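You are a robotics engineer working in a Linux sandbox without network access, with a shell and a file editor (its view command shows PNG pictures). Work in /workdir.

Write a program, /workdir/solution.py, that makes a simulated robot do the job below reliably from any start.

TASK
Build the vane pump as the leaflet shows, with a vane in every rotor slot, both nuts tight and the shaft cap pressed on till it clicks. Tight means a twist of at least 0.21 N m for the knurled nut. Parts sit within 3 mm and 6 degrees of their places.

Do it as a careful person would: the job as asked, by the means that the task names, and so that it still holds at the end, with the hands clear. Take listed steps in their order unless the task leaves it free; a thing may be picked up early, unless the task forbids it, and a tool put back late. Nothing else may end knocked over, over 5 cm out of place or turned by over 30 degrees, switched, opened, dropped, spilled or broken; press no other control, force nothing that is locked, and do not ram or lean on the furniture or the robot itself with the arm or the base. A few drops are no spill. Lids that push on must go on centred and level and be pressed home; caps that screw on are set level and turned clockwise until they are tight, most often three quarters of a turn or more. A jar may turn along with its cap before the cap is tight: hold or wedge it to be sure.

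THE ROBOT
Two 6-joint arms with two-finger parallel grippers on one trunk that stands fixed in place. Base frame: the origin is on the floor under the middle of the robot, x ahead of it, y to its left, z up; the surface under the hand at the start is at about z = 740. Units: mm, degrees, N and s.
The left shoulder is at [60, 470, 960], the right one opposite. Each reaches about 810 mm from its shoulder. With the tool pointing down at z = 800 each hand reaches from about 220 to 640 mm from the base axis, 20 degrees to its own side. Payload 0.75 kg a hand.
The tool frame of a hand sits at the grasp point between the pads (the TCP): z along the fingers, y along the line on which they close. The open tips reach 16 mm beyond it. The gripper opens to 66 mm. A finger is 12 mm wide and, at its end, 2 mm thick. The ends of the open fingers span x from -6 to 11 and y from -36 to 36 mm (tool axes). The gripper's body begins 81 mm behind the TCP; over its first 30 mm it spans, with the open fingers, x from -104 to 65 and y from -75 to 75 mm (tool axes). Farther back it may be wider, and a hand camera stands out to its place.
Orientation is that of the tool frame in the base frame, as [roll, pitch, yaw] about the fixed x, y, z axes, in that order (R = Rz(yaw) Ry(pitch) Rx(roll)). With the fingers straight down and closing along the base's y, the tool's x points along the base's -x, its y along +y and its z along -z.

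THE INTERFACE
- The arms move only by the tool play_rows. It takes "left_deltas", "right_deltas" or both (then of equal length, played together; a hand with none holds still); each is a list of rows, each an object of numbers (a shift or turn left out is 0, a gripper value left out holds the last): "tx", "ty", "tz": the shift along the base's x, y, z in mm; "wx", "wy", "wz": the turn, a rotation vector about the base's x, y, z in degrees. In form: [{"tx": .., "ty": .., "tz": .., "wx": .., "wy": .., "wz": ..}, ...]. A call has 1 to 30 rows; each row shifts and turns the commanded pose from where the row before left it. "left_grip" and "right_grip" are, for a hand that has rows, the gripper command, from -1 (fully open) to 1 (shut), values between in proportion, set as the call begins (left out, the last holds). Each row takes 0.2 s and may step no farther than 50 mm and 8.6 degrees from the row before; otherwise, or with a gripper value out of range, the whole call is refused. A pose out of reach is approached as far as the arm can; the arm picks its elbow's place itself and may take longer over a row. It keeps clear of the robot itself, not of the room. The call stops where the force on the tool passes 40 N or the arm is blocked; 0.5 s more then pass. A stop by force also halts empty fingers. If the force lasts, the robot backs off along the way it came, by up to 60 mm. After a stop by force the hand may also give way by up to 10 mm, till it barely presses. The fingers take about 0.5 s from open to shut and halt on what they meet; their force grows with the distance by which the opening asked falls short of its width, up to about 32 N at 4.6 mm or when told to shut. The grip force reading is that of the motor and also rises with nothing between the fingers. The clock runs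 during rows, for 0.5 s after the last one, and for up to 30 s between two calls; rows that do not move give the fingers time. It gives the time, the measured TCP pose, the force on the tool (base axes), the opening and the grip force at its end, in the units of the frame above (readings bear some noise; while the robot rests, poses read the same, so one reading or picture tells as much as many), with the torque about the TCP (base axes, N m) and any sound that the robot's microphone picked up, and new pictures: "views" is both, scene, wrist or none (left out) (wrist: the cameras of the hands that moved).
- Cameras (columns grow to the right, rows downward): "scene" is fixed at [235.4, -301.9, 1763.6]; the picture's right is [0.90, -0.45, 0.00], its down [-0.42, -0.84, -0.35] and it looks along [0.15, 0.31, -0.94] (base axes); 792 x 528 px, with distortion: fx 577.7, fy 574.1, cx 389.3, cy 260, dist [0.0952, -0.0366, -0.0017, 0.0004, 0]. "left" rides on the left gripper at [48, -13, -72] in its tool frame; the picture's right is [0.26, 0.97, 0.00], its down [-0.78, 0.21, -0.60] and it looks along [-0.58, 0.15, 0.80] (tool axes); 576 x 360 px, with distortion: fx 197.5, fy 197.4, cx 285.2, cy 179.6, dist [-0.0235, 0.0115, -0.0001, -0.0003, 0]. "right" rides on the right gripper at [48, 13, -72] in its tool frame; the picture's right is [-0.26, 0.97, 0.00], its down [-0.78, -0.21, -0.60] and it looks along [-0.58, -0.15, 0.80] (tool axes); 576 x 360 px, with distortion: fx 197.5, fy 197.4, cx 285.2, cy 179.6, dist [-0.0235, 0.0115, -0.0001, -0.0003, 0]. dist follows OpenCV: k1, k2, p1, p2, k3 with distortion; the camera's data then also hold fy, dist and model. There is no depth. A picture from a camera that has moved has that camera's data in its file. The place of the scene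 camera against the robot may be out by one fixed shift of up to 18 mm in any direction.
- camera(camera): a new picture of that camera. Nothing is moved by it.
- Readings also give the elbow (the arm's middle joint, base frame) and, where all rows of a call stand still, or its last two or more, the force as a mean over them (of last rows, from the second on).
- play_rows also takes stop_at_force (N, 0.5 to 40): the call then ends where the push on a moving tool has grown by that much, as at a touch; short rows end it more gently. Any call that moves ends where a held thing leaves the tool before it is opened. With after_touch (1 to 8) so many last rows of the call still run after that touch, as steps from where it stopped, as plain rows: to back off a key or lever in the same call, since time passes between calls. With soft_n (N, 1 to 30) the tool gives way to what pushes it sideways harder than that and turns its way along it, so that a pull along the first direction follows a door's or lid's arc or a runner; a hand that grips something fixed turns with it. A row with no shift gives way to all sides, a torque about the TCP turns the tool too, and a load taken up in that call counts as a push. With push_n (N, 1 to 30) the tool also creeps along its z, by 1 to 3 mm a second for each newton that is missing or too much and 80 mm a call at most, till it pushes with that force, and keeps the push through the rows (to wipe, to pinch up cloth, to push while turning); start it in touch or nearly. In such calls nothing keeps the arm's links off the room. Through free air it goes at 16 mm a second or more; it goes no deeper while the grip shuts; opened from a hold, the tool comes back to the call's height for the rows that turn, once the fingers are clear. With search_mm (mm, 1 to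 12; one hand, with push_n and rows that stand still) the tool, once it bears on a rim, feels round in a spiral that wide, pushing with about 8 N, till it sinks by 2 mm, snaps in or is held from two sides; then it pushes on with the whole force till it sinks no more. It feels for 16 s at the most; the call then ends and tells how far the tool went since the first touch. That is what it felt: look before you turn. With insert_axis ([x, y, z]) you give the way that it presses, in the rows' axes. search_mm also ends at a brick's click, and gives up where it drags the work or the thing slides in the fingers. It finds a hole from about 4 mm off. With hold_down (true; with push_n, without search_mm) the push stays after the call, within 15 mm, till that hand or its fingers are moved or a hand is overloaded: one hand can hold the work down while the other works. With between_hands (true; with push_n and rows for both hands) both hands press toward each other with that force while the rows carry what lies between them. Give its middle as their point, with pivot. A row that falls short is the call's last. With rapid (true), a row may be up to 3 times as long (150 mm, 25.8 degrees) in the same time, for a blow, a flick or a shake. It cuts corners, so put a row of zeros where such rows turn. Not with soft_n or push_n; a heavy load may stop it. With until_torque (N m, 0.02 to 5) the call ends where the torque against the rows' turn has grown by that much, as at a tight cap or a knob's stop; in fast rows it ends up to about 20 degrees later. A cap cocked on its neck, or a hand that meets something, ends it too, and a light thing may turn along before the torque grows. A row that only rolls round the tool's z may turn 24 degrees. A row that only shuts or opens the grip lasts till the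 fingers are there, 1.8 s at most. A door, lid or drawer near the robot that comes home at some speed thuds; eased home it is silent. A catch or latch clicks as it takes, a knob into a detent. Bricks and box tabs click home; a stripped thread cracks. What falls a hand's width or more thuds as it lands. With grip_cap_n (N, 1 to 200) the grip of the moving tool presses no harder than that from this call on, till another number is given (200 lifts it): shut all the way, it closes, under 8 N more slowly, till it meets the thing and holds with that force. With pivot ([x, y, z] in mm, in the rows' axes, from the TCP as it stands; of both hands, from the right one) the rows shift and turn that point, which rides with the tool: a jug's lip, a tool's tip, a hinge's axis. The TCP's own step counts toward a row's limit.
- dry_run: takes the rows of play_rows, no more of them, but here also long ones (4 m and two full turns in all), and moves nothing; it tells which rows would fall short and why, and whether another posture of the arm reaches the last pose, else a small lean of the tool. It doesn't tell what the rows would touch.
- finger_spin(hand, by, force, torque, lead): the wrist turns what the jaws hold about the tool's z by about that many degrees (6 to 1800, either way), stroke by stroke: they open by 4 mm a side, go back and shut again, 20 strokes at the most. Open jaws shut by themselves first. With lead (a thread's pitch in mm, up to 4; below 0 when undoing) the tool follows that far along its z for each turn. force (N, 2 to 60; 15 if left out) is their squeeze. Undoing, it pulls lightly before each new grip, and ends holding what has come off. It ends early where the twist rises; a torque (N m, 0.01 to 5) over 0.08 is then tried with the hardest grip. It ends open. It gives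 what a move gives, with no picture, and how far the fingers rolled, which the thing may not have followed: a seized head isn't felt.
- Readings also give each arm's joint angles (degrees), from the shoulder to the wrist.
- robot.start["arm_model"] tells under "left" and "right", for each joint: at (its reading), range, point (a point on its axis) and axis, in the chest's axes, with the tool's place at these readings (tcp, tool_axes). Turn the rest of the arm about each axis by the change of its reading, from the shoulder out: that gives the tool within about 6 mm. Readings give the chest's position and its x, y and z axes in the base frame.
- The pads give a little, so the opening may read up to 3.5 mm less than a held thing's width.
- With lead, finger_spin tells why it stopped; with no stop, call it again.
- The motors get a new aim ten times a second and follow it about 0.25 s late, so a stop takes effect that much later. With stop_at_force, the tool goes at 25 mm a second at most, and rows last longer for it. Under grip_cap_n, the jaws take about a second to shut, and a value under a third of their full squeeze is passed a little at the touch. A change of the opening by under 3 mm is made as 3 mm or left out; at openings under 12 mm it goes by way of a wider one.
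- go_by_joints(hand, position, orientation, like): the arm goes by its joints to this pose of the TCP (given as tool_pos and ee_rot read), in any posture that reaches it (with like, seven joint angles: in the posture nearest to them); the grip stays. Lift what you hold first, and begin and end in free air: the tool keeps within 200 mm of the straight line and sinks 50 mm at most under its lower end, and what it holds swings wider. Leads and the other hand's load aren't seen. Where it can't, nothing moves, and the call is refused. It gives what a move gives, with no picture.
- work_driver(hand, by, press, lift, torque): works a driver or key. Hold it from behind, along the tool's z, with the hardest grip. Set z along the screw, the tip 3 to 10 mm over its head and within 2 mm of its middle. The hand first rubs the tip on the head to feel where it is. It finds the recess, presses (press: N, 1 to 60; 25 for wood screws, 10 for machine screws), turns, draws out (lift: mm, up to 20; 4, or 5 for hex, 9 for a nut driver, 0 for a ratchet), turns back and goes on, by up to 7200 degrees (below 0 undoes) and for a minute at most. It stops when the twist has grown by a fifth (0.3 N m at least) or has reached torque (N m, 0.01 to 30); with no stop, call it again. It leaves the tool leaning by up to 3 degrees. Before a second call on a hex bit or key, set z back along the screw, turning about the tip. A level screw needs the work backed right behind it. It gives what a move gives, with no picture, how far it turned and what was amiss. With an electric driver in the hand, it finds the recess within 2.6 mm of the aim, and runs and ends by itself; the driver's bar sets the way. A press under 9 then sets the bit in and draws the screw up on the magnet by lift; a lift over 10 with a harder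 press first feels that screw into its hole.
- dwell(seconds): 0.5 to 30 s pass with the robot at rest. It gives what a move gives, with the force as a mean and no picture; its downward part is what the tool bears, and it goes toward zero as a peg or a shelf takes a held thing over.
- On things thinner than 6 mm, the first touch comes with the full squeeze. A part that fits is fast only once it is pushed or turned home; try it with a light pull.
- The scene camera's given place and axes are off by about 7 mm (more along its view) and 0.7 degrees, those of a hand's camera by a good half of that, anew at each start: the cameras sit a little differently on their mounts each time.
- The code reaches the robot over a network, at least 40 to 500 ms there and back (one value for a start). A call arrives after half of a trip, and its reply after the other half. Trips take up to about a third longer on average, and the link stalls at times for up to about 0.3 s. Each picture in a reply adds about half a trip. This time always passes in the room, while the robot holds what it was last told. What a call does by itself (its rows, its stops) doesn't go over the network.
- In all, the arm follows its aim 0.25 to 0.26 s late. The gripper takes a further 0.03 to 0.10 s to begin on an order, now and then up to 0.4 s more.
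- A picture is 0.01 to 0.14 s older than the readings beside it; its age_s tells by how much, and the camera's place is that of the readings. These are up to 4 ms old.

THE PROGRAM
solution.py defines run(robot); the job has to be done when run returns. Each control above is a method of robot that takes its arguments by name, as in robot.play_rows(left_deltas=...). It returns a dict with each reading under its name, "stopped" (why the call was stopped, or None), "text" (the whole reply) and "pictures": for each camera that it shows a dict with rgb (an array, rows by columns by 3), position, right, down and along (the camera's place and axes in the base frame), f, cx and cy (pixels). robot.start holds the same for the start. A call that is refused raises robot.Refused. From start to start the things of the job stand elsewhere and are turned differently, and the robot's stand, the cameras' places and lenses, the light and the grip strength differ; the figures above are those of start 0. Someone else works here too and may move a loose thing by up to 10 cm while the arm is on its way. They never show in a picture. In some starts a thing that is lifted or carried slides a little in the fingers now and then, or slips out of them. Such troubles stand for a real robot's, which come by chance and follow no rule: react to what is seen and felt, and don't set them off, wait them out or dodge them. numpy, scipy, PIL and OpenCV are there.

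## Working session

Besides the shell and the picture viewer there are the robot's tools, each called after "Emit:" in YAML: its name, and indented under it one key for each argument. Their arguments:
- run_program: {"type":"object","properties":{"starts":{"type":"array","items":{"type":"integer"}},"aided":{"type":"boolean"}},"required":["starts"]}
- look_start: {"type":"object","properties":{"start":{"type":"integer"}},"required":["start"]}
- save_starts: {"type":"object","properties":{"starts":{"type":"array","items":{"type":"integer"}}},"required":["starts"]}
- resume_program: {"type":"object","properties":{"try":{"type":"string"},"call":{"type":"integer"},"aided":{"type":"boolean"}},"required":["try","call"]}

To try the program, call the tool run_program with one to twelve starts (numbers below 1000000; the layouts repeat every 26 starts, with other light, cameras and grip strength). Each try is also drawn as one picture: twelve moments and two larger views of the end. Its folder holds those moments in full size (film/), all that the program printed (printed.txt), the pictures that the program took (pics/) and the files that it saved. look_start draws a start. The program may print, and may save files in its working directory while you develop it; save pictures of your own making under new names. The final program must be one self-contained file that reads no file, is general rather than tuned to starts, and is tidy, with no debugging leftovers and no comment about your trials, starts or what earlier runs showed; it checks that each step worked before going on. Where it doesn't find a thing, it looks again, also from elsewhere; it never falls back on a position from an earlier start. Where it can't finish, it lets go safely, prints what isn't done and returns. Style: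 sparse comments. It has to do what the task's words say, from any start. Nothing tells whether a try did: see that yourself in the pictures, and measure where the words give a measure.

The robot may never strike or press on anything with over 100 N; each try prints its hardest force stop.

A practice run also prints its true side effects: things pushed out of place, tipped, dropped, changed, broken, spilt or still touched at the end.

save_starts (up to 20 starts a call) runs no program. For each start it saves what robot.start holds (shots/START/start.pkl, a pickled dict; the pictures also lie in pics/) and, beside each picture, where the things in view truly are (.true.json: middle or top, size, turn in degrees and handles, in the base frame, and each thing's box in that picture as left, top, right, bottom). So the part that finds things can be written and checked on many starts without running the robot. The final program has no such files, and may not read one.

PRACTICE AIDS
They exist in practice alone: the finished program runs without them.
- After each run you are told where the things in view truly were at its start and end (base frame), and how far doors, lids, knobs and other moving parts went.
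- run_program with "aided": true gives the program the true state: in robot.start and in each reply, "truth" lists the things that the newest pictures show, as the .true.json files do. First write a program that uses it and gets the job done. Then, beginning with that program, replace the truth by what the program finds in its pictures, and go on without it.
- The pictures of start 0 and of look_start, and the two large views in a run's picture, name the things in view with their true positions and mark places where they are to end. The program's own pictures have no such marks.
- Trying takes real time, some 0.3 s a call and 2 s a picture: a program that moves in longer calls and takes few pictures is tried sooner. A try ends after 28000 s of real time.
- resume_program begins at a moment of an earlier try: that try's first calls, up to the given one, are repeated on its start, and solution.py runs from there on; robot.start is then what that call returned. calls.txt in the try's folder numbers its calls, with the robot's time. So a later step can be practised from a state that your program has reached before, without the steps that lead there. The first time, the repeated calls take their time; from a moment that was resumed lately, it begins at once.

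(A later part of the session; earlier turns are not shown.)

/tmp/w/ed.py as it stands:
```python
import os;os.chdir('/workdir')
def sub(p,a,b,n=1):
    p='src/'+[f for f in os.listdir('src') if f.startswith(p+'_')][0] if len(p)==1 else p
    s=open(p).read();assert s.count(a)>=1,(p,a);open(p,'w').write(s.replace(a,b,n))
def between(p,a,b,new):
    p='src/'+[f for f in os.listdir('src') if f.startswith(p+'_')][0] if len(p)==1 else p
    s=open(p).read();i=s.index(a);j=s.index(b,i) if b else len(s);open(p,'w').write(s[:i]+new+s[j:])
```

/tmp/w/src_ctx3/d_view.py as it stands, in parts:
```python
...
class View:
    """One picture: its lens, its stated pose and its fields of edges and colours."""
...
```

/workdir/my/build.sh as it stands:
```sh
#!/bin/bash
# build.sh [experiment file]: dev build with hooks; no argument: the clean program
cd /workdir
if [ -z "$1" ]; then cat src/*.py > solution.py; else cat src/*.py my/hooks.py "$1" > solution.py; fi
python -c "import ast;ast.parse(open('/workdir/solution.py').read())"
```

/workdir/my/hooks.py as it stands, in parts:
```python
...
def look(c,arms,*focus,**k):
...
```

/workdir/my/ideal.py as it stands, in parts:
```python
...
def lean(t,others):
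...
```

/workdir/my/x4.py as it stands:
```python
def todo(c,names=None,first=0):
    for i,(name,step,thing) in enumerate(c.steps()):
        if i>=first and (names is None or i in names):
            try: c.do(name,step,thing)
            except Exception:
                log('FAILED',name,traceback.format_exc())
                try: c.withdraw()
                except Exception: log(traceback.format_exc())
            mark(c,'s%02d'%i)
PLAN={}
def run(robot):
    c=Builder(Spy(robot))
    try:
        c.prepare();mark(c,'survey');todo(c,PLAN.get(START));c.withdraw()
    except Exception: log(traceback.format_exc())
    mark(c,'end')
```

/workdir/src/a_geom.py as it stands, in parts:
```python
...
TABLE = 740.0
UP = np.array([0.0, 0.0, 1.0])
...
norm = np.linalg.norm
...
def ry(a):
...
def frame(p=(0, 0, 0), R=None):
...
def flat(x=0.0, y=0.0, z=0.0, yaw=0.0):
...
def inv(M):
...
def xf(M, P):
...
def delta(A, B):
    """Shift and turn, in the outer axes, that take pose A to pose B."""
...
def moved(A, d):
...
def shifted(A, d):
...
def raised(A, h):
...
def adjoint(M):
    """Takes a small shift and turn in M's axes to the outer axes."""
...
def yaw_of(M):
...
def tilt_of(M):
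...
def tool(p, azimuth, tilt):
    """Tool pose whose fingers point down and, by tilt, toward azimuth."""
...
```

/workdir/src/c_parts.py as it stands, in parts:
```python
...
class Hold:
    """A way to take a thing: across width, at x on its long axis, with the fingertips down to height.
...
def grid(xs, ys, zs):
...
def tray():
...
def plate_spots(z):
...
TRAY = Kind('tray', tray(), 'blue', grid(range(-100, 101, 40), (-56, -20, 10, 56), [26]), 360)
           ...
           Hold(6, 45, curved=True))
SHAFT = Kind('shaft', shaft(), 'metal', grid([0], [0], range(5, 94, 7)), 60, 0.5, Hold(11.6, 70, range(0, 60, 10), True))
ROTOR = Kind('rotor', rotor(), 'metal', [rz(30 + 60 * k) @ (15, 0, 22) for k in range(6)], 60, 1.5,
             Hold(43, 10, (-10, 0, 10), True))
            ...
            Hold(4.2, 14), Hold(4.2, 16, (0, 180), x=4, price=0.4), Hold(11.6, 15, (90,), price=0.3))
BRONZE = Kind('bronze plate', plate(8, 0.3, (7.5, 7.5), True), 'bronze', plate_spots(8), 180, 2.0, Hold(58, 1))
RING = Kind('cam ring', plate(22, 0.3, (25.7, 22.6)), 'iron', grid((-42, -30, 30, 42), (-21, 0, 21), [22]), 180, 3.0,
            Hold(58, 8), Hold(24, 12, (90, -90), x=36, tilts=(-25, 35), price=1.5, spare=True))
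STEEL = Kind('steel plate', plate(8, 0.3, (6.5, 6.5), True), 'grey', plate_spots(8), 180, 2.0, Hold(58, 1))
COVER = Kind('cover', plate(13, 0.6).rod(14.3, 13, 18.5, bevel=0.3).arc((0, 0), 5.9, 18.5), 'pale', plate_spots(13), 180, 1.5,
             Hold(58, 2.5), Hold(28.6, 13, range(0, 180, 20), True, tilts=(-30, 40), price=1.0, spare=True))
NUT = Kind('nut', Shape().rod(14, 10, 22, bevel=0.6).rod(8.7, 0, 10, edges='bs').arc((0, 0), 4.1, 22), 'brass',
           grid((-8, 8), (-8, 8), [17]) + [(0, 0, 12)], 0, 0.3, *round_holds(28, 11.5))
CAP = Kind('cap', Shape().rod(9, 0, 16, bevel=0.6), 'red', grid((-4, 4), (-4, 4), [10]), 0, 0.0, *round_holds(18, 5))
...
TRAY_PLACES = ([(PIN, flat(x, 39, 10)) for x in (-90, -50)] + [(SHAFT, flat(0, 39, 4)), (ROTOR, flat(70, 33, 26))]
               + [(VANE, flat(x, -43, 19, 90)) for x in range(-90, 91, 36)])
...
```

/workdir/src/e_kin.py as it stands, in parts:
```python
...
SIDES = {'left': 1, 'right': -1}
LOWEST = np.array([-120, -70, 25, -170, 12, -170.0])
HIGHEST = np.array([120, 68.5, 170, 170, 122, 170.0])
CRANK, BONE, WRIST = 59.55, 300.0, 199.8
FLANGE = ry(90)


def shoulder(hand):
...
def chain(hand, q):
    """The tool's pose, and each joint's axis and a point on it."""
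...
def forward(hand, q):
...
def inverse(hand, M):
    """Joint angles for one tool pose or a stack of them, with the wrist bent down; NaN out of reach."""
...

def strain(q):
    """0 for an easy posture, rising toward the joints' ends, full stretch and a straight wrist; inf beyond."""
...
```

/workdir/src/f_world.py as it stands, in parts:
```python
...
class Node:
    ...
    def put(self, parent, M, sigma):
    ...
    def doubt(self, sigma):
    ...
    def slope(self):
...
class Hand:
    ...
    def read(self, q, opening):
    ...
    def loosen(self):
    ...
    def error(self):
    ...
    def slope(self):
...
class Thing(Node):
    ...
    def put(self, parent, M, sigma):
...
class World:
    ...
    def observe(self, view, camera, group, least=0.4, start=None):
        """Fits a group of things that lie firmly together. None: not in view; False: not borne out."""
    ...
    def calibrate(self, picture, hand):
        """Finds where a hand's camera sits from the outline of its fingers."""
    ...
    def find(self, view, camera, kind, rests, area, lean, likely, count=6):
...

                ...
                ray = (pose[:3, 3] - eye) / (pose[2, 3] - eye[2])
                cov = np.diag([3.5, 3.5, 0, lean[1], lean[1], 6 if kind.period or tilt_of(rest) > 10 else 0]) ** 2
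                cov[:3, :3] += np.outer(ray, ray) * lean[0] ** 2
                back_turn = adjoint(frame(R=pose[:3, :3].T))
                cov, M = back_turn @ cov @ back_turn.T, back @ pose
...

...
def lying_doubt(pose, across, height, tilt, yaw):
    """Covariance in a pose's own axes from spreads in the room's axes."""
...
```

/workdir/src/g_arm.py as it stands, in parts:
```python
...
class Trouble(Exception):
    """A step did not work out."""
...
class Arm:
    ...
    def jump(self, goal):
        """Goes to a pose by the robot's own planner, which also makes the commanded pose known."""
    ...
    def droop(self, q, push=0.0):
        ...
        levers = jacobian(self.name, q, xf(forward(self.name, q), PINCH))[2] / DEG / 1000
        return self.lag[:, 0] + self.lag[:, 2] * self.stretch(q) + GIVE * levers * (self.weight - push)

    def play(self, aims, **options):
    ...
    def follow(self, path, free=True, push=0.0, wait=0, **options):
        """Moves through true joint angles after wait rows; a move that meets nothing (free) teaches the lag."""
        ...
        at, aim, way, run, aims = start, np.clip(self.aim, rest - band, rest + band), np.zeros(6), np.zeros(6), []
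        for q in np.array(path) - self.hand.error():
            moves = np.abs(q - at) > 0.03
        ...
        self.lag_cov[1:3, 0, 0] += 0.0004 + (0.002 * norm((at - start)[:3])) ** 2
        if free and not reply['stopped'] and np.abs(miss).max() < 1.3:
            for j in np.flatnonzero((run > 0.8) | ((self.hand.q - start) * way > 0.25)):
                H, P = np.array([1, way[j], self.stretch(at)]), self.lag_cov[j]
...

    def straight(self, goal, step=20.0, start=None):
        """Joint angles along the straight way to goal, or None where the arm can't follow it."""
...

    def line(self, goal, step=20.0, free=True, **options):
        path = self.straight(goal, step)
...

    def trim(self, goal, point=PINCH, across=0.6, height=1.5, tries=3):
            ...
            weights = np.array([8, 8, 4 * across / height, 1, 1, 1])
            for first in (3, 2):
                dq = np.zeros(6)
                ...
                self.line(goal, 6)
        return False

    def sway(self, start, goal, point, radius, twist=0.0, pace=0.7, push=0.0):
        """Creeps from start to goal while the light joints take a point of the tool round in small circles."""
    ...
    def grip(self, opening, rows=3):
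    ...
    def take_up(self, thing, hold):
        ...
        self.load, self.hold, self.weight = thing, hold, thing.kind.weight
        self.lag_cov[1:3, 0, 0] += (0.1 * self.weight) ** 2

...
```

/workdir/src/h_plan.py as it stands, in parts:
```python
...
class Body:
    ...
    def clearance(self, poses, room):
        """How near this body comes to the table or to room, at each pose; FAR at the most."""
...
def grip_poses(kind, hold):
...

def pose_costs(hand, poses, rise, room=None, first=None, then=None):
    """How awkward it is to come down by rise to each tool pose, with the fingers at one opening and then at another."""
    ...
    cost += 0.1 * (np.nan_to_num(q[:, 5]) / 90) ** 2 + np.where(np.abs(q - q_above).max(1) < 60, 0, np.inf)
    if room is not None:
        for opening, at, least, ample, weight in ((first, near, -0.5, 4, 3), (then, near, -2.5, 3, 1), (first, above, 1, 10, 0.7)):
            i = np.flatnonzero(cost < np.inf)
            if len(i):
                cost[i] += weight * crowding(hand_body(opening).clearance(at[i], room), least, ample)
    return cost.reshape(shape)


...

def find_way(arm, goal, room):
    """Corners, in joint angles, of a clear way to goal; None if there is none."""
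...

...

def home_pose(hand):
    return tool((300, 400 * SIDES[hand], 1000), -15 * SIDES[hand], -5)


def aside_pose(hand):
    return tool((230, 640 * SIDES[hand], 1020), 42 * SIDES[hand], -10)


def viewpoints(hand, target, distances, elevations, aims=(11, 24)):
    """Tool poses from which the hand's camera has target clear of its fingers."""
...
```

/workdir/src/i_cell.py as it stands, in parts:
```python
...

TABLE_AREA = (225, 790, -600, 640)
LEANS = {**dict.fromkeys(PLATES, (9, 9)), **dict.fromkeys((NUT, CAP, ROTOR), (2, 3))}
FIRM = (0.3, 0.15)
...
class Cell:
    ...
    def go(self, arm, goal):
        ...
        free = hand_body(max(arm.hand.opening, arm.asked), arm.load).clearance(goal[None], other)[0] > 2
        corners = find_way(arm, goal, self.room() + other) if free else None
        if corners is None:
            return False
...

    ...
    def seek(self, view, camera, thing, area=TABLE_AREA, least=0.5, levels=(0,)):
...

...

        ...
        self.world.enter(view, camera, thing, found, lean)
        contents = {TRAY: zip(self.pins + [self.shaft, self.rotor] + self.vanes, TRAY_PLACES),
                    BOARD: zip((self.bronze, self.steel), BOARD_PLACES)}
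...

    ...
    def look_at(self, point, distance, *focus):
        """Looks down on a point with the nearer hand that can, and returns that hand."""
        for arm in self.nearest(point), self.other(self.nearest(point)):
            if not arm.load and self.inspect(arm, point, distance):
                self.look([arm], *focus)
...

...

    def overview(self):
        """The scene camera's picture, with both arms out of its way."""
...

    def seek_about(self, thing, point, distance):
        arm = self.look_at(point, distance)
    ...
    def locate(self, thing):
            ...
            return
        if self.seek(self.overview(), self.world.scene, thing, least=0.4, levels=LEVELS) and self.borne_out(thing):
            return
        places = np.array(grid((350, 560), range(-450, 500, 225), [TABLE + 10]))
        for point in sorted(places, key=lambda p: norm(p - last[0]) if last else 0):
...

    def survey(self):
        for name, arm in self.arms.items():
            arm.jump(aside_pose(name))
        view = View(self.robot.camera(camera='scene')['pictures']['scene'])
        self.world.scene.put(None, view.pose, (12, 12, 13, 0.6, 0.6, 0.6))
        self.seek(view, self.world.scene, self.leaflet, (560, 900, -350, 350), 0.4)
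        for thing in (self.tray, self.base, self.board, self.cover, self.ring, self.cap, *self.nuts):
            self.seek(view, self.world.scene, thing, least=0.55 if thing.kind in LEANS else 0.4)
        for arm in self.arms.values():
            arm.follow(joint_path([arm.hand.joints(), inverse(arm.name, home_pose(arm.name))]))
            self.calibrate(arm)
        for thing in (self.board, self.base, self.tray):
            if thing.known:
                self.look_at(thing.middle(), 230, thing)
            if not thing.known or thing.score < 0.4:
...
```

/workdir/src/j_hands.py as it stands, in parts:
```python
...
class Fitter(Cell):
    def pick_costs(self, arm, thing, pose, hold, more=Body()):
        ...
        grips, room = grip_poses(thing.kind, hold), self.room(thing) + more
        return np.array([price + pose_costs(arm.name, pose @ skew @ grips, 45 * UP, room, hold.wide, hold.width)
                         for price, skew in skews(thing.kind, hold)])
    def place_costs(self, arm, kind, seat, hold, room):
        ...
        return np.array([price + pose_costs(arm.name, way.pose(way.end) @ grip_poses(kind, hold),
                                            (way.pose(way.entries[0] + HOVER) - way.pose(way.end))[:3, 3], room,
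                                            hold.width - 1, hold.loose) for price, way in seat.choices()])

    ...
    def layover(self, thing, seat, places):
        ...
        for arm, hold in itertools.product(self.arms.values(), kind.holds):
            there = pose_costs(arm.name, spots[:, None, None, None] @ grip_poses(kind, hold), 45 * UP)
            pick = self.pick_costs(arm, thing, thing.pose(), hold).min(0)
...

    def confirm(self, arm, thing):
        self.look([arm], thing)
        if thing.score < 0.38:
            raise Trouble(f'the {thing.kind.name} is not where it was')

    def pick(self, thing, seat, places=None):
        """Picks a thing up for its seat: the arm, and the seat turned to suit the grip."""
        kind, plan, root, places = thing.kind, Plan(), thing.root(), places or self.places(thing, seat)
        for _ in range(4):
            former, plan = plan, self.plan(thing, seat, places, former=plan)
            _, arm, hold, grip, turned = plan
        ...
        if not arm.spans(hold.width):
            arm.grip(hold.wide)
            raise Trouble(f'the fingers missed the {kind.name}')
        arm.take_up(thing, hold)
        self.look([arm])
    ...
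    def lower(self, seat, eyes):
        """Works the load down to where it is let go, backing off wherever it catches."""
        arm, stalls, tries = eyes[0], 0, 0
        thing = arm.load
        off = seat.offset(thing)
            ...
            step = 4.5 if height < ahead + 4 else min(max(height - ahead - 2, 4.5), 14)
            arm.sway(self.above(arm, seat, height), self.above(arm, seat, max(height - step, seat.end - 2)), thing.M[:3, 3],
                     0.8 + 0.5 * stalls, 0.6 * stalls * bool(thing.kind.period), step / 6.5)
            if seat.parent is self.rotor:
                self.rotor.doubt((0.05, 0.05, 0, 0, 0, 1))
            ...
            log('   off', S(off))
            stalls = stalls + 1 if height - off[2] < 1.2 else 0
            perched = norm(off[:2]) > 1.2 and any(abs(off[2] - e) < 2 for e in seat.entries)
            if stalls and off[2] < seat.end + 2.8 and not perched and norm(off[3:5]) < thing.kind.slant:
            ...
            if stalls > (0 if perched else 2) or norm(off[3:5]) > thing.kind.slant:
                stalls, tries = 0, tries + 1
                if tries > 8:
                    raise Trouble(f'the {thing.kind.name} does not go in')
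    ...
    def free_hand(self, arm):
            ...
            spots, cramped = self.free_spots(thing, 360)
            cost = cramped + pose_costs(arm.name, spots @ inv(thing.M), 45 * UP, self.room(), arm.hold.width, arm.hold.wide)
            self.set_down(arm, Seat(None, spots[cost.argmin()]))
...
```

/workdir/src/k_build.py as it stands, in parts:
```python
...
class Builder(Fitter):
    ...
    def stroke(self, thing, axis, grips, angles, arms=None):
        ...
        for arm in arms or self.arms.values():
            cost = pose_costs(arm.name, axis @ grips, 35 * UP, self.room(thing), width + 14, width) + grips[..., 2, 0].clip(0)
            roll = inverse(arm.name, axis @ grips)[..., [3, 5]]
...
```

```bash
cd /workdir; cp -r src /tmp/w/src_ctx5; cat > /tmp/w/e1.py <<'E'
exec(open('/tmp/w/ed.py').read())
# true weights
sub('c',"grid([0], [0], range(5, 94, 7)), 60, 0.5,","grid([0], [0], range(5, 94, 7)), 60, 0.8,")
sub('c',"for k in range(6)], 60, 1.5,","for k in range(6)], 60, 2.2,")
sub('c',"plate_spots(8), 180, 2.0, Hold(58, 1))\nRING","plate_spots(8), 180, 3.4, Hold(58, 1))\nRING")
sub('c',"[22]), 180, 3.0,","[22]), 180, 5.2,")
sub('c',"'grey', plate_spots(8), 180, 2.0,","'grey', plate_spots(8), 180, 3.1,")
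sub('c',"plate_spots(13), 180, 1.5,","plate_spots(13), 180, 2.0,")
sub('c',"[(0, 0, 12)], 0, 0.3,","[(0, 0, 12)], 0, 0.5,")
sub('e',"FLANGE = ry(90)\n","FLANGE = ry(90)\nHEAVY, STALL = 940.0, 980.0\n")
sub('e',"def strain(q):",'''def burden(hand, M, weight):
    """The moment on the shoulder, as a lever, at tool poses M. Past HEAVY it lifts only slowly, past STALL not at all."""
    along = M[..., :2, 2]
    wrist = M[..., :2, 3] - WRIST * along - shoulder(hand)[:2]
    r = norm(wrist, axis=-1)
    return r + (0.28 + 0.105 * weight) * (r + WRIST * (along * wrist).sum(-1) / r)


def by_elbow(hand, M, lean):
    """Joint angles with the shoulder at lean that give the tool pose M but for a shift outward."""
    w = M[:3, 3] - M[:3, 2] * WRIST - shoulder(hand)
    x, _, z = ry(lean) @ (CRANK, 0, BONE)
    r = x + np.sqrt(max(BONE ** 2 - (w[2] - z) ** 2, 0))
    return inverse(hand, shifted(M, np.r_[w[:2], 0] * (r / norm(w[:2]) - 1)))


def strain(q):''')
sub('g',"GIVE * levers * (self.weight - push)\n","""GIVE * levers * (0.6 * self.weight - push)

    def burden(self, q):
        return burden(self.name, forward(self.name, q), self.weight)

    def paced(self, path):
        \"\"\"The path with more steps where the shoulder bears much.\"\"\"
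        out, at = [], self.hand.joints()
        for q in path:
            n = int((self.burden(q) > HEAVY) * max((at[1] - q[1]) / 0.2, (q[1] - at[1]) / 0.7)) + 1
            out += [at + (q - at) * (k + 1) / n for k in range(n)]
            at = q
        return np.array(out)
""")
sub('g',"for q in np.array(path) - self.hand.error():","for q in self.paced(path) - self.hand.error():")
sub('g',"        if free and not reply['stopped'] and np.abs(miss).max() < 1.3:\n","""        way[1] *= way[1] > 0 or self.burden(at) < HEAVY
        if free and not reply['stopped'] and np.abs(miss).max() < 1.3:
""")
sub('g',"for j in np.flatnonzero((run > 0.8) | ((self.hand.q - start) * way > 0.25)):","for j in np.flatnonzero((run * way ** 2 > 0.8) | ((self.hand.q - start) * way > 0.25)):")
between('g',"    def straight(self","    def line(self",'''    def straight(self, goal, step=20.0):
        """Joint angles along the straight way to goal, or None where the arm can't follow it."""
        start = self.pose()
        d = delta(start, goal)
        n = int(max(norm(d[:3]) / step, norm(d[3:]) / 5)) + 1
        poses = np.array([moved(start, d * k / n) for k in range(n + 1)])
        path = inverse(self.name, poses)
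        for k in np.flatnonzero(burden(self.name, poses[1:], self.weight) > STALL):
            if path[k + 1, 1] < path[k, 1]:
                path[k + 1] = by_elbow(self.name, poses[k + 1], path[k, 1])
        with np.errstate(invalid='ignore'):
            fine = (path[1:] > LOWEST - (0, 0, 9, 3, 4, 3)).all() and (path[1:] < HIGHEST + 2).all()
        return path[1:] if fine and np.abs(np.diff(path, axis=0)).max() < 40 else None

''')
between('g',"            for first in (3, 2):","        return False\n\n    def sway",'''            stalled = self.burden(q) > STALL and inverse(self.name, goal)[1] < q[1]
            for joints in ([3, 4, 5], [2, 3, 4, 5], [0, 2, 3, 4, 5]):
                dq = np.zeros(6)
                A = J[:, joints] * weights[:, None]
                dq[joints] = np.linalg.solve(A.T @ A + np.eye(len(joints)) * 0.3, A.T @ (d * weights))
                left = d - J @ dq
                if (norm(left[:2]) < 0.5 * across and abs(left[2]) < 0.8 * height and norm(left[3:]) < 1.3
                        or stalled and 0 in joints):
                    self.follow([q + dq])
                    break
            else:
                self.line(goal, 6)
''')
sub('g',"(0.1 * self.weight) ** 2","(0.06 * self.weight) ** 2",2)
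sub('h',"def pose_costs(hand, poses, rise, room=None, first=None, then=None):","def pose_costs(hand, poses, rise, weight=0.0, room=None, first=None, then=None):")
sub('h',"    if room is not None:\n        for opening, at, least, ample, weight in","    cost += 0.006 * np.maximum(burden(hand, poses, weight) - 900, 0)\n    if room is not None:\n        for opening, at, least, ample, price in")
sub('h',"cost[i] += weight * crowding","cost[i] += price * crowding")
between('h',"def find_way(arm, goal, room):","def home_pose",'''def safest(arm, ways, room):
    """The first of the ways, given by corners, that is clear and within the shoulder's strength; else nearly so, or None."""
    body, best = hand_body(max(arm.hand.opening, arm.asked), arm.load), (-5.0, None)
    for corners in ways:
        path = np.array([corners[0]] + joint_path(corners, 0.4))
        poses = np.array([forward(arm.name, q) for q in path])
        went, gap = np.r_[0, np.cumsum(norm(np.diff(poses[:, :3, 3], axis=0), axis=1))], body.clearance(poses, room)
        need = np.minimum(np.minimum(gap[0] + 0.2 * went, gap[-1] + 0.2 * (went[-1] - went)) - 1, 20)
        hoist = -np.diff(path[:, 1]).clip(None, 0) @ (burden(arm.name, poses[1:], arm.weight) > STALL)
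        spare = min((gap - need).min(), 1 - 3 * hoist)
        if spare > 0:
            return corners
        best = max(best, (spare, corners), key=lambda c: c[0])
    return best[1]


def find_way(arm, goal, room):
    """Corners, in joint angles, of a clear way to goal; None if there is none."""
    a, b = arm.hand.joints(), inverse(arm.name, goal)
    if np.isnan(b).any():
        return None

    def lifted(q, height, back=0):
        pose = forward(arm.name, q)
        inward = (shoulder(arm.name) - pose[:3, 3]) * (1, 1, 0)
        for more in (0, 15, 40):
            up = inverse(arm.name, shifted(pose, UP * height + inward / norm(inward) * (back + more)))
            if strain(up) < np.inf and np.abs(up - q).max() < 70:
                return up
        return q - (0, height / 10, 0, 0, 0, 0)

    home = inverse(arm.name, home_pose(arm.name))
    ways, lifts = [[a, b]], [(25, 0), (55, 0), (40, 50), (90, 0), (90, 60), (140, 20), (60, 120), (160, 100)]
    for lift in lifts:
        up_a, up_b = lifted(a, *lift), lifted(b, *lift)
        ways += [[a, up_a, b], [a, up_b, b], [a, up_a, up_b, b]]
    for height in (30, 70, 130):
        ways += [[a, lifted(a, height), home, lifted(b, height), b]]
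    if max(arm.burden(a), arm.burden(b)) > HEAVY:
        ways += [[a, lifted(a, *lift), lifted(b, height, 130), b] for lift in lifts + [(0, 60), (110, 160)] for height in (20, 60)]
    return safest(arm, sorted(ways, key=lambda w: len(arm.paced(joint_path(w)))), room)


def tuck(arm, room):
    """Corners of a way that eases the shoulder without it: the elbow lifts the load, and the wrist swings it inward."""
    q, ways = arm.hand.joints(), []
    for height, yaw in itertools.product((0, 40, 80, 115), (50, -50, 90, -90, 130, -130)):
        up = by_elbow(arm.name, raised(arm.pose(), height), q[1])
        pose = forward(arm.name, up)
        wrist = frame(xf(pose, (0, 0, -WRIST)))
        swing = inverse(arm.name, np.array([wrist @ flat(yaw=yaw * k / 4) @ inv(wrist) @ pose for k in range(5)]))
        if (strain(swing[1:]) < np.inf).all() and np.abs(np.diff(swing, axis=0)).max() < 70:
            ways.append([q, *swing])
    ways = [way for way in ways if arm.burden(way[-1]) < arm.burden(q) - 20]
    return safest(arm, sorted(ways, key=lambda w: max(arm.burden(w[-1]), HEAVY - 30) + len(joint_path(w))), room)


''')
between('h',"def aside_pose","def viewpoints",'''def parks(hand):
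    side = SIDES[hand]
    return [tool((230, 640 * side, 1020), 42 * side, -10), home_pose(hand), tool((250, 170 * side, 1060), -55 * side, -5)]


def shadow(hand, pose, eye, points):
    """Which points an arm at a tool pose hides from eye."""
    joints = np.vstack([chain(hand, inverse(hand, pose))[2][1:4], pose[:3, 3]])
    links = np.vstack(np.linspace(joints[:-1], joints[1:], 8)) - eye
    along = links @ ((points - eye) / norm(points - eye, axis=1)[:, None]).T
    return ((along > 0) & ((links ** 2).sum(1)[:, None] - along ** 2 < 80 ** 2)).any(0)


''')
sub('i',"""        corners = find_way(arm, goal, self.room() + other) if free else None
""","""        if free and arm.burden(arm.hand.joints()) > HEAVY + 10 and (corners := tuck(arm, self.room() + other)):
            arm.follow(joint_path(corners))
        corners = find_way(arm, goal, self.room() + other) if free else None
""")
between('i',"    def overview(self):","    def seek_about",'''    def overviews(self):
        """Pictures from the scene camera, with the arms parked so that each shows what the ones before hid."""
        eye, points = self.world.scene.pose()[:3, 3], np.array(grid(range(260, 700, 30), range(-500, 530, 30), [TABLE]))
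        for _ in range(3):
            if len(points):
                for name, arm in self.arms.items():
                    self.go(arm, min(parks(name), key=lambda pose: shadow(name, pose, eye, points).sum()))
                points = points[np.any([shadow(name, arm.pose(), eye, points) for name, arm in self.arms.items()], 0)]
                yield View(self.robot.camera(camera='scene')['pictures']['scene'])

''')
sub('i',"""        if self.seek(self.overview(), self.world.scene, thing, least=0.4, levels=LEVELS) and self.borne_out(thing):
            return
""","""        for view in self.overviews():
            if self.seek(view, self.world.scene, thing, least=0.4, levels=LEVELS) and self.borne_out(thing):
                return
""")
between('i',"    def survey(self):","        for thing in (self.board, self.base, self.tray):",'''    def survey(self):
        self.world.scene.put(None, View(self.robot.start['pictures']['scene']).pose, (12, 12, 13, 0.6, 0.6, 0.6))
        for name, arm in self.arms.items():
            arm.jump(home_pose(name))
            self.calibrate(arm)
        things = (self.leaflet, self.tray, self.base, self.board, self.cover, self.ring, self.cap, *self.nuts)
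        for view in self.overviews():
            for thing in things:
                if not thing.known:
                    area = LEAFLET_AREA if thing is self.leaflet else TABLE_AREA
                    self.seek(view, self.world.scene, thing, area, 0.55 if thing.kind in LEANS else 0.4)
            if all(thing.known for thing in things):
                break
''')
sub('i',"TABLE_AREA = (225, 790, -600, 640)\n","TABLE_AREA, LEAFLET_AREA = (225, 790, -600, 640), (560, 900, -350, 350)\n")
sub('i',"""        for arm in self.nearest(point), self.other(self.nearest(point)):
""","""        distance += 0 if self.base.known and self.tray.known else 70
        for arm in self.nearest(point), self.other(self.nearest(point)):
""")
sub('i',"""        contents = {TRAY""","""        for part, M in TRAY_PLACES:
            if part is kind and self.tray.known and norm((self.tray.pose() @ M - thing.pose())[:2, 3]) < 8:
                thing.put(self.tray, M @ flat(yaw=yaw_of(inv(self.tray.pose()) @ thing.pose()) * (kind is ROTOR)), IN_PLACE)
        contents = {TRAY""")
sub('f',"""                cov = np.diag([3.5, 3.5, 0, lean[1], lean[1], 6 if kind.period or tilt_of(rest) > 10 else 0]) ** 2
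                cov[:3, :3] += np.outer(ray, ray) * lean[0] ** 2
""","""                J = adjoint(frame(-pose[:3, 3])) @ camera.slope()
                unsure = np.diag(J @ self.P @ J.T)
                cov = np.diag([3.5, 3.5, 0, lean[1], lean[1], 6 if kind.period or tilt_of(rest) > 10 else 0]) ** 2
                cov[:3, :3] += np.outer(ray, ray) * (lean[0] ** 2 + unsure[2])
                cov[3:5, 3:5] += np.diag(unsure[3:5])
""")
sub('j',"pose @ skew @ grips, 45 * UP, room, hold.wide, hold.width)","pose @ skew @ grips, 45 * UP, thing.kind.weight, room,\n                                            hold.wide, hold.width)")
sub('j',"[:3, 3], room,\n                                            hold.width - 1, hold.loose)","[:3, 3], kind.weight,\n                                            room, hold.width - 1, hold.loose)")
sub('j',"@ grip_poses(kind, hold), 45 * UP)","@ grip_poses(kind, hold), 45 * UP, kind.weight)")
sub('j',"cost = cramped + pose_costs(arm.name, spots @ inv(thing.M), 45 * UP, self.room(), arm.hold.width, arm.hold.wide)","cost = cramped + pose_costs(arm.name, spots @ inv(thing.M), 45 * UP, arm.weight, self.room(),\n                                        arm.hold.width, arm.hold.wide)")
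sub('k',"35 * UP, self.room(thing), width + 14, width)","35 * UP, 0, self.room(thing), width + 14, width)")
sub('j',"arm, stalls, tries = eyes[0], 0, 0\n","arm, stalls, tries, slack = eyes[0], 0, 0, 0.0\n")
sub('j',"""            arm.sway(self.above(arm, seat, height), self.above(arm, seat, max(height - step, seat.end - 2)), thing.M[:3, 3],
                     0.8 + 0.5 * stalls, 0.6 * stalls * bool(thing.kind.period), step / 6.5)
""","""            arm.sway(*(self.above(arm, seat, h - slack) for h in (height, max(height - step, seat.end - 2))), thing.M[:3, 3],
                     0.8 + 0.5 * stalls, 0.6 * stalls * bool(thing.kind.period), step / 6.5)
""")
sub('j',"            stalls = stalls + 1 if height - off[2] < 1.2 else 0\n","            stalls, slack = (stalls + 1, min(slack + 2.5, 7.5)) if height - off[2] < 1.2 else (0, slack / 2)\n")
sub('j',"stalls, tries = 0, tries + 1\n","stalls, tries, slack = 0, tries + 1, slack / 3\n")
between('j',"    def confirm(self","    def pick(self",'''    def confirm(self, arm, thing):
        self.look([arm], thing)
        if thing.score < 0.38:
            thing.doubt(lying_doubt(thing.pose(), 1.5, 0, 0, 2 * bool(thing.kind.period)))
            arm.hand.loosen()
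            thing.size = 0.0
            if not self.world.observe(self.views[arm], arm.hand.camera, [thing], 0.48):
                raise Trouble(f'the {thing.kind.name} is not where it was')

''')
sub('j',"""            arm.grip(hold.wide)
            raise Trouble(f'the fingers missed""","""            arm.grip(hold.wide)
            self.shunned[thing, arm, hold] += 0.4
            raise Trouble(f'the fingers missed""")
E
python /tmp/w/e1.py; my/build.sh my/x4.py; cat my/dev.py; grep -n "missed" -B14 -A3 runs/024_start49/log.txt runs/024_start39/log.txt | cut -d- -f3- | cut -c1-150
```

```text
import glob,pickle,json,sys,time,os
for _f in sorted(glob.glob('/workdir/src/*.py')): exec(compile(open(_f).read(),_f,'exec'))
exec(open('/workdir/my/tools.py').read())
1118.6 === checkpoint s11 call 568 cpu 131
1118.6    rotor -1.0 TRUE [480 0 821] yaw 30 tilt 0
1118.6 === checkpoint s12 call 568 cpu 131
1122.5  mv l 9  [614 265 829] miss [0.5 3.1 -4.3] 0.7 Fz -3
1123.4 look 230 l[1.9 -1.4 -1] board:0.72/319 steel:0.79/186
1126.0  mv l 5  [619 242 790] miss [-0.2 0 0.3] 0.3 Fz 3
1127.0 look 231 l[-0.1 -0.3 0.2] board:0.61/259 steel:0.74/266
1128.8  mv l 3  [619 242 779] miss [4.5 -2 5.7] 1.0 Fz 5
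1129.8 look 232 l[-0.6 0 0.1] board:0.60/224 steel:0.73/264
1131.3  mv l 1  [618 242 778] miss [4.2 -1.2 6.4] 1.2 Fz 9
1132.4  mv l 1  [618 242 778] miss [4.4 -1.1 6.5] 1.5 Fz 11
1133.6  mv l 1  [618 243 778] miss [4.4 -0.8 6.5] 1.7 Fz 9
1135.6  grip l 0 -> 0.0 [-3.1 -1.9 0]
1137.8  grip l 66.0 -> 65.7 [-0.2 -0.2 0.5]
runs/024_start49/log.txt:660:1137.8 PRINT fitting the steel plate: the fingers missed the steel plate
1140.3  grip r 30.4 -> 30.4 [0 0.4 0.5]
1142.3  mv l 5  [614 308 887] miss [-0.3 1.9 -5] 0.5 Fz -3
1143.3 look 233 l[-7.8 1.4 1.5] board:0.46/260

1270.9  mv r 20  [300 -400 1000] miss [0.7 -1.6 3.6] 0.9 Fz 0
1277.1  mv l 25  [315 172 825] miss [0.2 1.4 -3.9] 0.2 Fz 2
1278.1 look 265 l[1.1 -1.1 1.2] cover:0.81/230
1280.9  mv l 5  [337 182 785] miss [-2.5 -1.1 -2.2] 0.3 Fz 3
1281.9 look 266 l[0.2 -0.5 0.4] cover:0.80/287
1283.3  mv l 1  [337 182 784] miss [1 -1.6 0.4] 0.9 Fz 2
1284.2  mv l 1  [337 182 784] miss [1.2 -1.4 0.4] 0.7 Fz 3
1286.0  mv l 4  [337 182 765] miss [2.9 -5.5 8.8] 1.9 Fz 22
1287.0 look 267 l[-1.3 1.4 -0.2] cover:0.76/302
1288.6  mv l 2  [338 182 763] miss [2.1 -5.9 9.9] 2.1 Fz 25
1289.8  mv l 2  [338 182 763] miss [1.9 -5.9 9.6] 2.4 Fz 27
1291.0  mv l 2  [338 182 763] miss [2 -6.1 9.5] 2.7 Fz 32
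1292.9  grip l 0 -> 29.4 [3.6 -0.2 0.2]
1294.5  grip l 66.0 -> 65.4 [-0.9 -4.3 0.4]
runs/024_start49/log.txt:766:1294.5 PRINT fitting the cover: the fingers missed the cover
1296.7  mv l 6  [286 181 869] miss [0.5 -1.9 -2.2] 0.4 Fz -3
1297.7 look 268 l[0 0 0] 
1299.1  mv l 1  [295 187 853] miss [-1.1 -1.3 -5.2] 0.2 Fz 3

 447.5 direct inf detour 3.1
 461.8  mv l 3  [565 176 832] miss [2.6 -11 13.1] 2.2 Fz 1
 462.6 look 103 l[-0.8 -2 -0.9] ring:0.80/221
 465.2  mv l 6  [574 159 788] miss [0.7 -8.5 15.6] 2.2 Fz 2
 466.1 look 104 l[-0.8 -0.8 0.2] ring:0.79/279
 467.7  mv l 4  [574 158 788] miss [-0.1 -9.3 15.8] 2.0 Fz 1
 469.3  mv l 4  [574 158 788] miss [-0.7 -9.8 16.7] 2.1 Fz 0
 471.4  mv l 6  [573 156 774] miss [1 -8.8 17.4] 2.1 Fz 2
 472.2 look 105 l[-0.1 -0.3 0] ring:0.78/289
 474.1  mv l 4  [573 156 773] miss [0 -10.8 18.2] 2.2 Fz 2
 475.5  mv l 4  [573 156 773] miss [0.7 -9.5 16.7] 2.2 Fz 2
 477.2  mv l 4  [573 156 773] miss [0.6 -10.5 17.1] 2.2 Fz 1
 478.8  grip l 0 -> 0.0 [-0.1 0.1 -0.2]
 480.3  grip l 36 -> 36.0 [-0.1 0.1 -0.2]
runs/024_start39/log.txt:316: 480.3 PRINT fitting the cam ring: the fingers missed the cam ring
 482.0  mv l 4  [538 146 880] miss [0.4 -9 13.7] 1.8 Fz -3
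 482.8 look 106 l[0 0.7 0] 
 484.3  mv l 1  [541 146 870] miss [-0.7 -9.1 17.4] 1.9 Fz 2

 487.3 direct inf detour 3.1
 500.7  mv l 3  [568 172 831] miss [-3.7 -3.6 3.7] 0.6 Fz 1
 501.5 look 109 l[-1.1 -1 -0.3] ring:0.80/200
 503.9  mv l 5  [575 159 788] miss [-4.8 -4.3 2.5] 0.4 Fz 2
 504.7 look 110 l[-0.6 -0.5 0.2] ring:0.78/261
 506.0  mv l 1  [575 159 789] miss [-3.1 -4.3 -2.3] 0.5 Fz 0
 507.1  mv l 1  [575 159 788] miss [-6.9 -6.2 -1.4] 0.8 Fz 1
 508.5  mv l 3  [574 157 773] miss [-1.2 -8.3 10.5] 1.7 Fz 7
 509.4 look 111 l[-0.4 -0.4 0] ring:0.78/272
 511.0  mv l 3  [574 156 772] miss [-2.2 -6.7 9.7] 1.6 Fz 6
 512.1  mv l 2  [574 156 772] miss [-2.2 -6.6 9.6] 1.5 Fz 8
 513.1  mv l 2  [574 156 772] miss [-1.9 -6.6 9.7] 1.3 Fz 9
 514.8  grip l 0 -> 0.0 [7.2 10.3 -1.2]
 517.1  grip l 36 -> 36.0 [-0.5 -1.3 0.3]
runs/024_start39/log.txt:337: 517.1 PRINT fitting the cam ring: the fingers missed the cam ring
 519.0  mv l 5  [544 150 880] miss [-2.7 -6.7 -3.6] 1.3 Fz -2
 519.9 look 112 l[-0.5 0.3 0.7] 
 521.3  mv l 1  [546 146 871] miss [-5.6 -4.8 -1.1] 1.3 Fz 1

 827.5 direct 1.6 detour 1.6
 829.7  mv r 3  [553 -231 852] miss [2.1 0.6 -0.6] 1.2 Fz -2
 830.6 look 172 r[0 0.9 -0.2] vane:0.64/26
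 832.9  mv r 5  [555 -214 812] miss [4.7 -0.3 0.8] 1.0 Fz 2
 833.7 look 173 r[-0.4 0.1 0.9] vane:0.49/36
 834.8  mv r 1  [555 -214 814] miss [2.8 -0.4 0] 0.9 Fz 0
 835.6  mv r 1  [555 -214 814] miss [1.7 -0.8 -0.5] 0.5 Fz 1
 837.1  mv r 3  [555 -215 800] miss [3.2 0.4 0.6] 0.9 Fz 2
 837.9 look 174 r[-0.1 0.7 0.3] vane:0.49/39
 839.2  mv r 1  [555 -215 799] miss [3.2 -0.9 0.6] 1.1 Fz 1
 840.1  mv r 1  [555 -215 800] miss [1.8 -1.4 -0.5] 0.7 Fz 2
 841.0  mv r 1  [555 -215 800] miss [0.5 -1.6 -0.2] 0.5 Fz 2
 842.6  grip r 0 -> 0.0 [0.1 0.1 -0.1]
 844.1  grip r 29.6 -> 30.0 [0.1 0.1 0]
runs/024_start39/log.txt:555: 844.1 PRINT fitting vane 3: the fingers missed the vane
 846.2  grip r 38.0 -> 38.0 [0.9 -0.7 -0.1]
 847.7  mv r 3  [557 -256 916] miss [1.5 1.1 -1.4] 0.6 Fz -3
 848.5 look 175 r[-0.5 -1.3 -1.6] 

 899.0 direct 1.6 detour 1.6
 901.5  mv r 4  [554 -231 852] miss [2.4 -1.1 -2.5] 1.1 Fz -1
 902.4 look 185 r[0.1 1.1 0.1] vane:0.65/26
 904.7  mv r 5  [555 -213 812] miss [3.9 -0.2 0.2] 0.9 Fz 2
 905.5 look 186 r[-0.2 0 0.6] vane:0.53/36
 906.6  mv r 1  [555 -213 813] miss [3.6 0.5 0.5] 0.8 Fz 0
 907.5  mv r 1  [555 -213 813] miss [1.5 -0.2 -0.6] 0.5 Fz 1
 909.0  mv r 3  [555 -213 800] miss [3.4 -0.2 0.4] 0.8 Fz 2
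 909.9 look 187 r[-0.1 1.1 0.2] vane:0.53/39
 911.2  mv r 1  [555 -213 800] miss [1.4 -1.4 -1.6] 0.7 Fz 0
 912.0  mv r 1  [555 -213 799] miss [1.4 -1.5 -0.6] 0.6 Fz 2
 912.9  mv r 1  [555 -213 799] miss [0.7 -0.9 -0.8] 0.3 Fz 2
 914.5  grip r 0 -> 0.0 [0 0.2 0]
 916.0  grip r 29.6 -> 30.0 [0 0.1 -0.1]
runs/024_start39/log.txt:596: 916.0 PRINT fitting vane 3: the fingers missed the vane
 918.3  grip r 38.0 -> 38.0 [1.7 0.1 0.7]
 919.8  mv r 3  [561 -238 880] miss [1.6 -1.9 -2.4] 0.5 Fz -4
 920.7 look 188 r[-1 -0.9 -1] 

 946.8 direct 1.6 detour 1.6
 949.4  mv r 4  [554 -230 852] miss [5.4 1.1 4.8] 1.6 Fz -1
 950.2 look 192 r[0 0.9 0.1] vane:0.64/26
 952.6  mv r 5  [555 -213 812] miss [4.6 0.6 3.7] 1.2 Fz 2
 953.4 look 193 r[-0.2 0.1 0.8] vane:0.54/36
 954.7  mv r 1  [555 -213 812] miss [2.3 0 1] 0.5 Fz 1
 955.6  mv r 1  [555 -213 813] miss [1.4 -0.4 -0.7] 0.5 Fz 1
 956.8  mv r 2  [555 -213 800] miss [2.4 0.5 1.2] 1.0 Fz 2
 957.7 look 194 r[0.3 0.7 0.3] vane:0.53/39
 959.1  mv r 1  [555 -213 799] miss [0.9 -1.4 -1.7] 0.4 Fz 1
 960.2  mv r 1  [555 -213 799] miss [2 -0.6 0.7] 0.6 Fz 1
 961.0  mv r 1  [555 -213 800] miss [2.1 -0.2 0.1] 0.6 Fz 1
 962.7  grip r 0 -> 0.0 [0 0 -0.1]
 964.2  grip r 29.6 -> 30.0 [0 0 0]
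runs/024_start39/log.txt:622: 964.2 PRINT fitting vane 3: the fingers missed the vane
 966.5  grip r 38.0 -> 38.0 [0.5 -0.8 0.1]
 968.0  mv r 3  [561 -238 880] miss [1.9 -1.2 0.3] 0.5 Fz -4
 968.8 look 195 r[-0.3 1 -2.9] 

 994.6 direct 1.6 detour 1.6
 997.1  mv r 4  [554 -230 852] miss [2.8 -0.2 1.8] 0.9 Fz -2
 997.9 look 199 r[0.2 1 0.6] vane:0.67/26
1000.4  mv r 5  [555 -213 812] miss [2.8 -0.3 4.1] 1.0 Fz 2
1001.2 look 200 r[-0.2 0.3 0.4] vane:0.55/35
1002.5  mv r 1  [555 -213 812] miss [1.8 -0.4 0.1] 0.5 Fz 2
1003.3  mv r 1  [555 -213 812] miss [0.1 -0.8 -2.1] 0.2 Fz 2
1004.7  mv r 2  [555 -213 800] miss [0.6 -0.2 0.6] 0.5 Fz 2
1005.5 look 201 r[-0.2 0.9 0.6] vane:0.61/30
1006.8  mv r 1  [555 -213 799] miss [1.8 -1.7 -1.1] 0.8 Fz 2
1007.6  mv r 1  [555 -213 799] miss [0.1 -1.6 -1.6] 0.6 Fz 3
1008.8  mv r 1  [555 -213 799] miss [1.6 -1.3 -1] 0.6 Fz 2
1010.5  grip r 0 -> 0.0 [-0.3 1.5 1.2]
1011.9  grip r 29.6 -> 30.0 [0.8 -0.5 -0.1]
runs/024_start39/log.txt:648:1011.9 PRINT fitting vane 3: the fingers missed the vane
1011.9 FAILED fitting vane 3 Traceback (most recent call last):
  File "solution.py", line 2244, in todo
    try: c.do(name,step,thing)

1495.8 === checkpoint s13 call 836 cpu 266
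1501.7  mv l 20  [390 441 834] miss [-1.5 -2.1 7.7] 0.8 Fz -2
1502.5 look 295 l[2.1 -2.7 -0.2] cover:0.86/204
1505.2  mv l 7  [388 469 836] miss [-2.5 -2.9 6.3] 1.0 Fz -2
1506.0 look 296 l[1 -1.3 0.4] cover:0.84/194
1508.7  mv l 6  [406 466 795] miss [-1.1 -2.3 3.2] 0.6 Fz 3
1509.6 look 297 l[-0.2 -0.1 0] cover:0.82/265
1511.6  mv l 5  [407 461 775] miss [-0.7 -3.1 5.5] 0.9 Fz 6
1512.5 look 298 l[0 -2.9 0.3] cover:0.43/275
1513.7  mv l 2  [407 461 774] miss [2.3 -2.4 6.6] 1.2 Fz 6
1514.8  mv l 2  [407 461 774] miss [1.2 -1.1 6] 1.1 Fz 5
1515.8  mv l 2  [407 461 774] miss [0.6 -0.1 5.6] 1.0 Fz 4
1517.5  grip l 0 -> 44.4 [1.3 -0.5 1.1]
1520.2  grip l 66.0 -> 66.0 [-0.3 0.3 0]
runs/024_start39/log.txt:967:1520.2 PRINT fitting the cover: the fingers missed the cover
1522.3  grip r 30.3 -> 30.4 [-0.1 -0.1 -0.3]
1525.2  mv l 5  [394 481 880] miss [0.9 -2.7 6.1] 0.9 Fz -4
1526.0 look 299 l[0.7 1.1 -0.5] 
```

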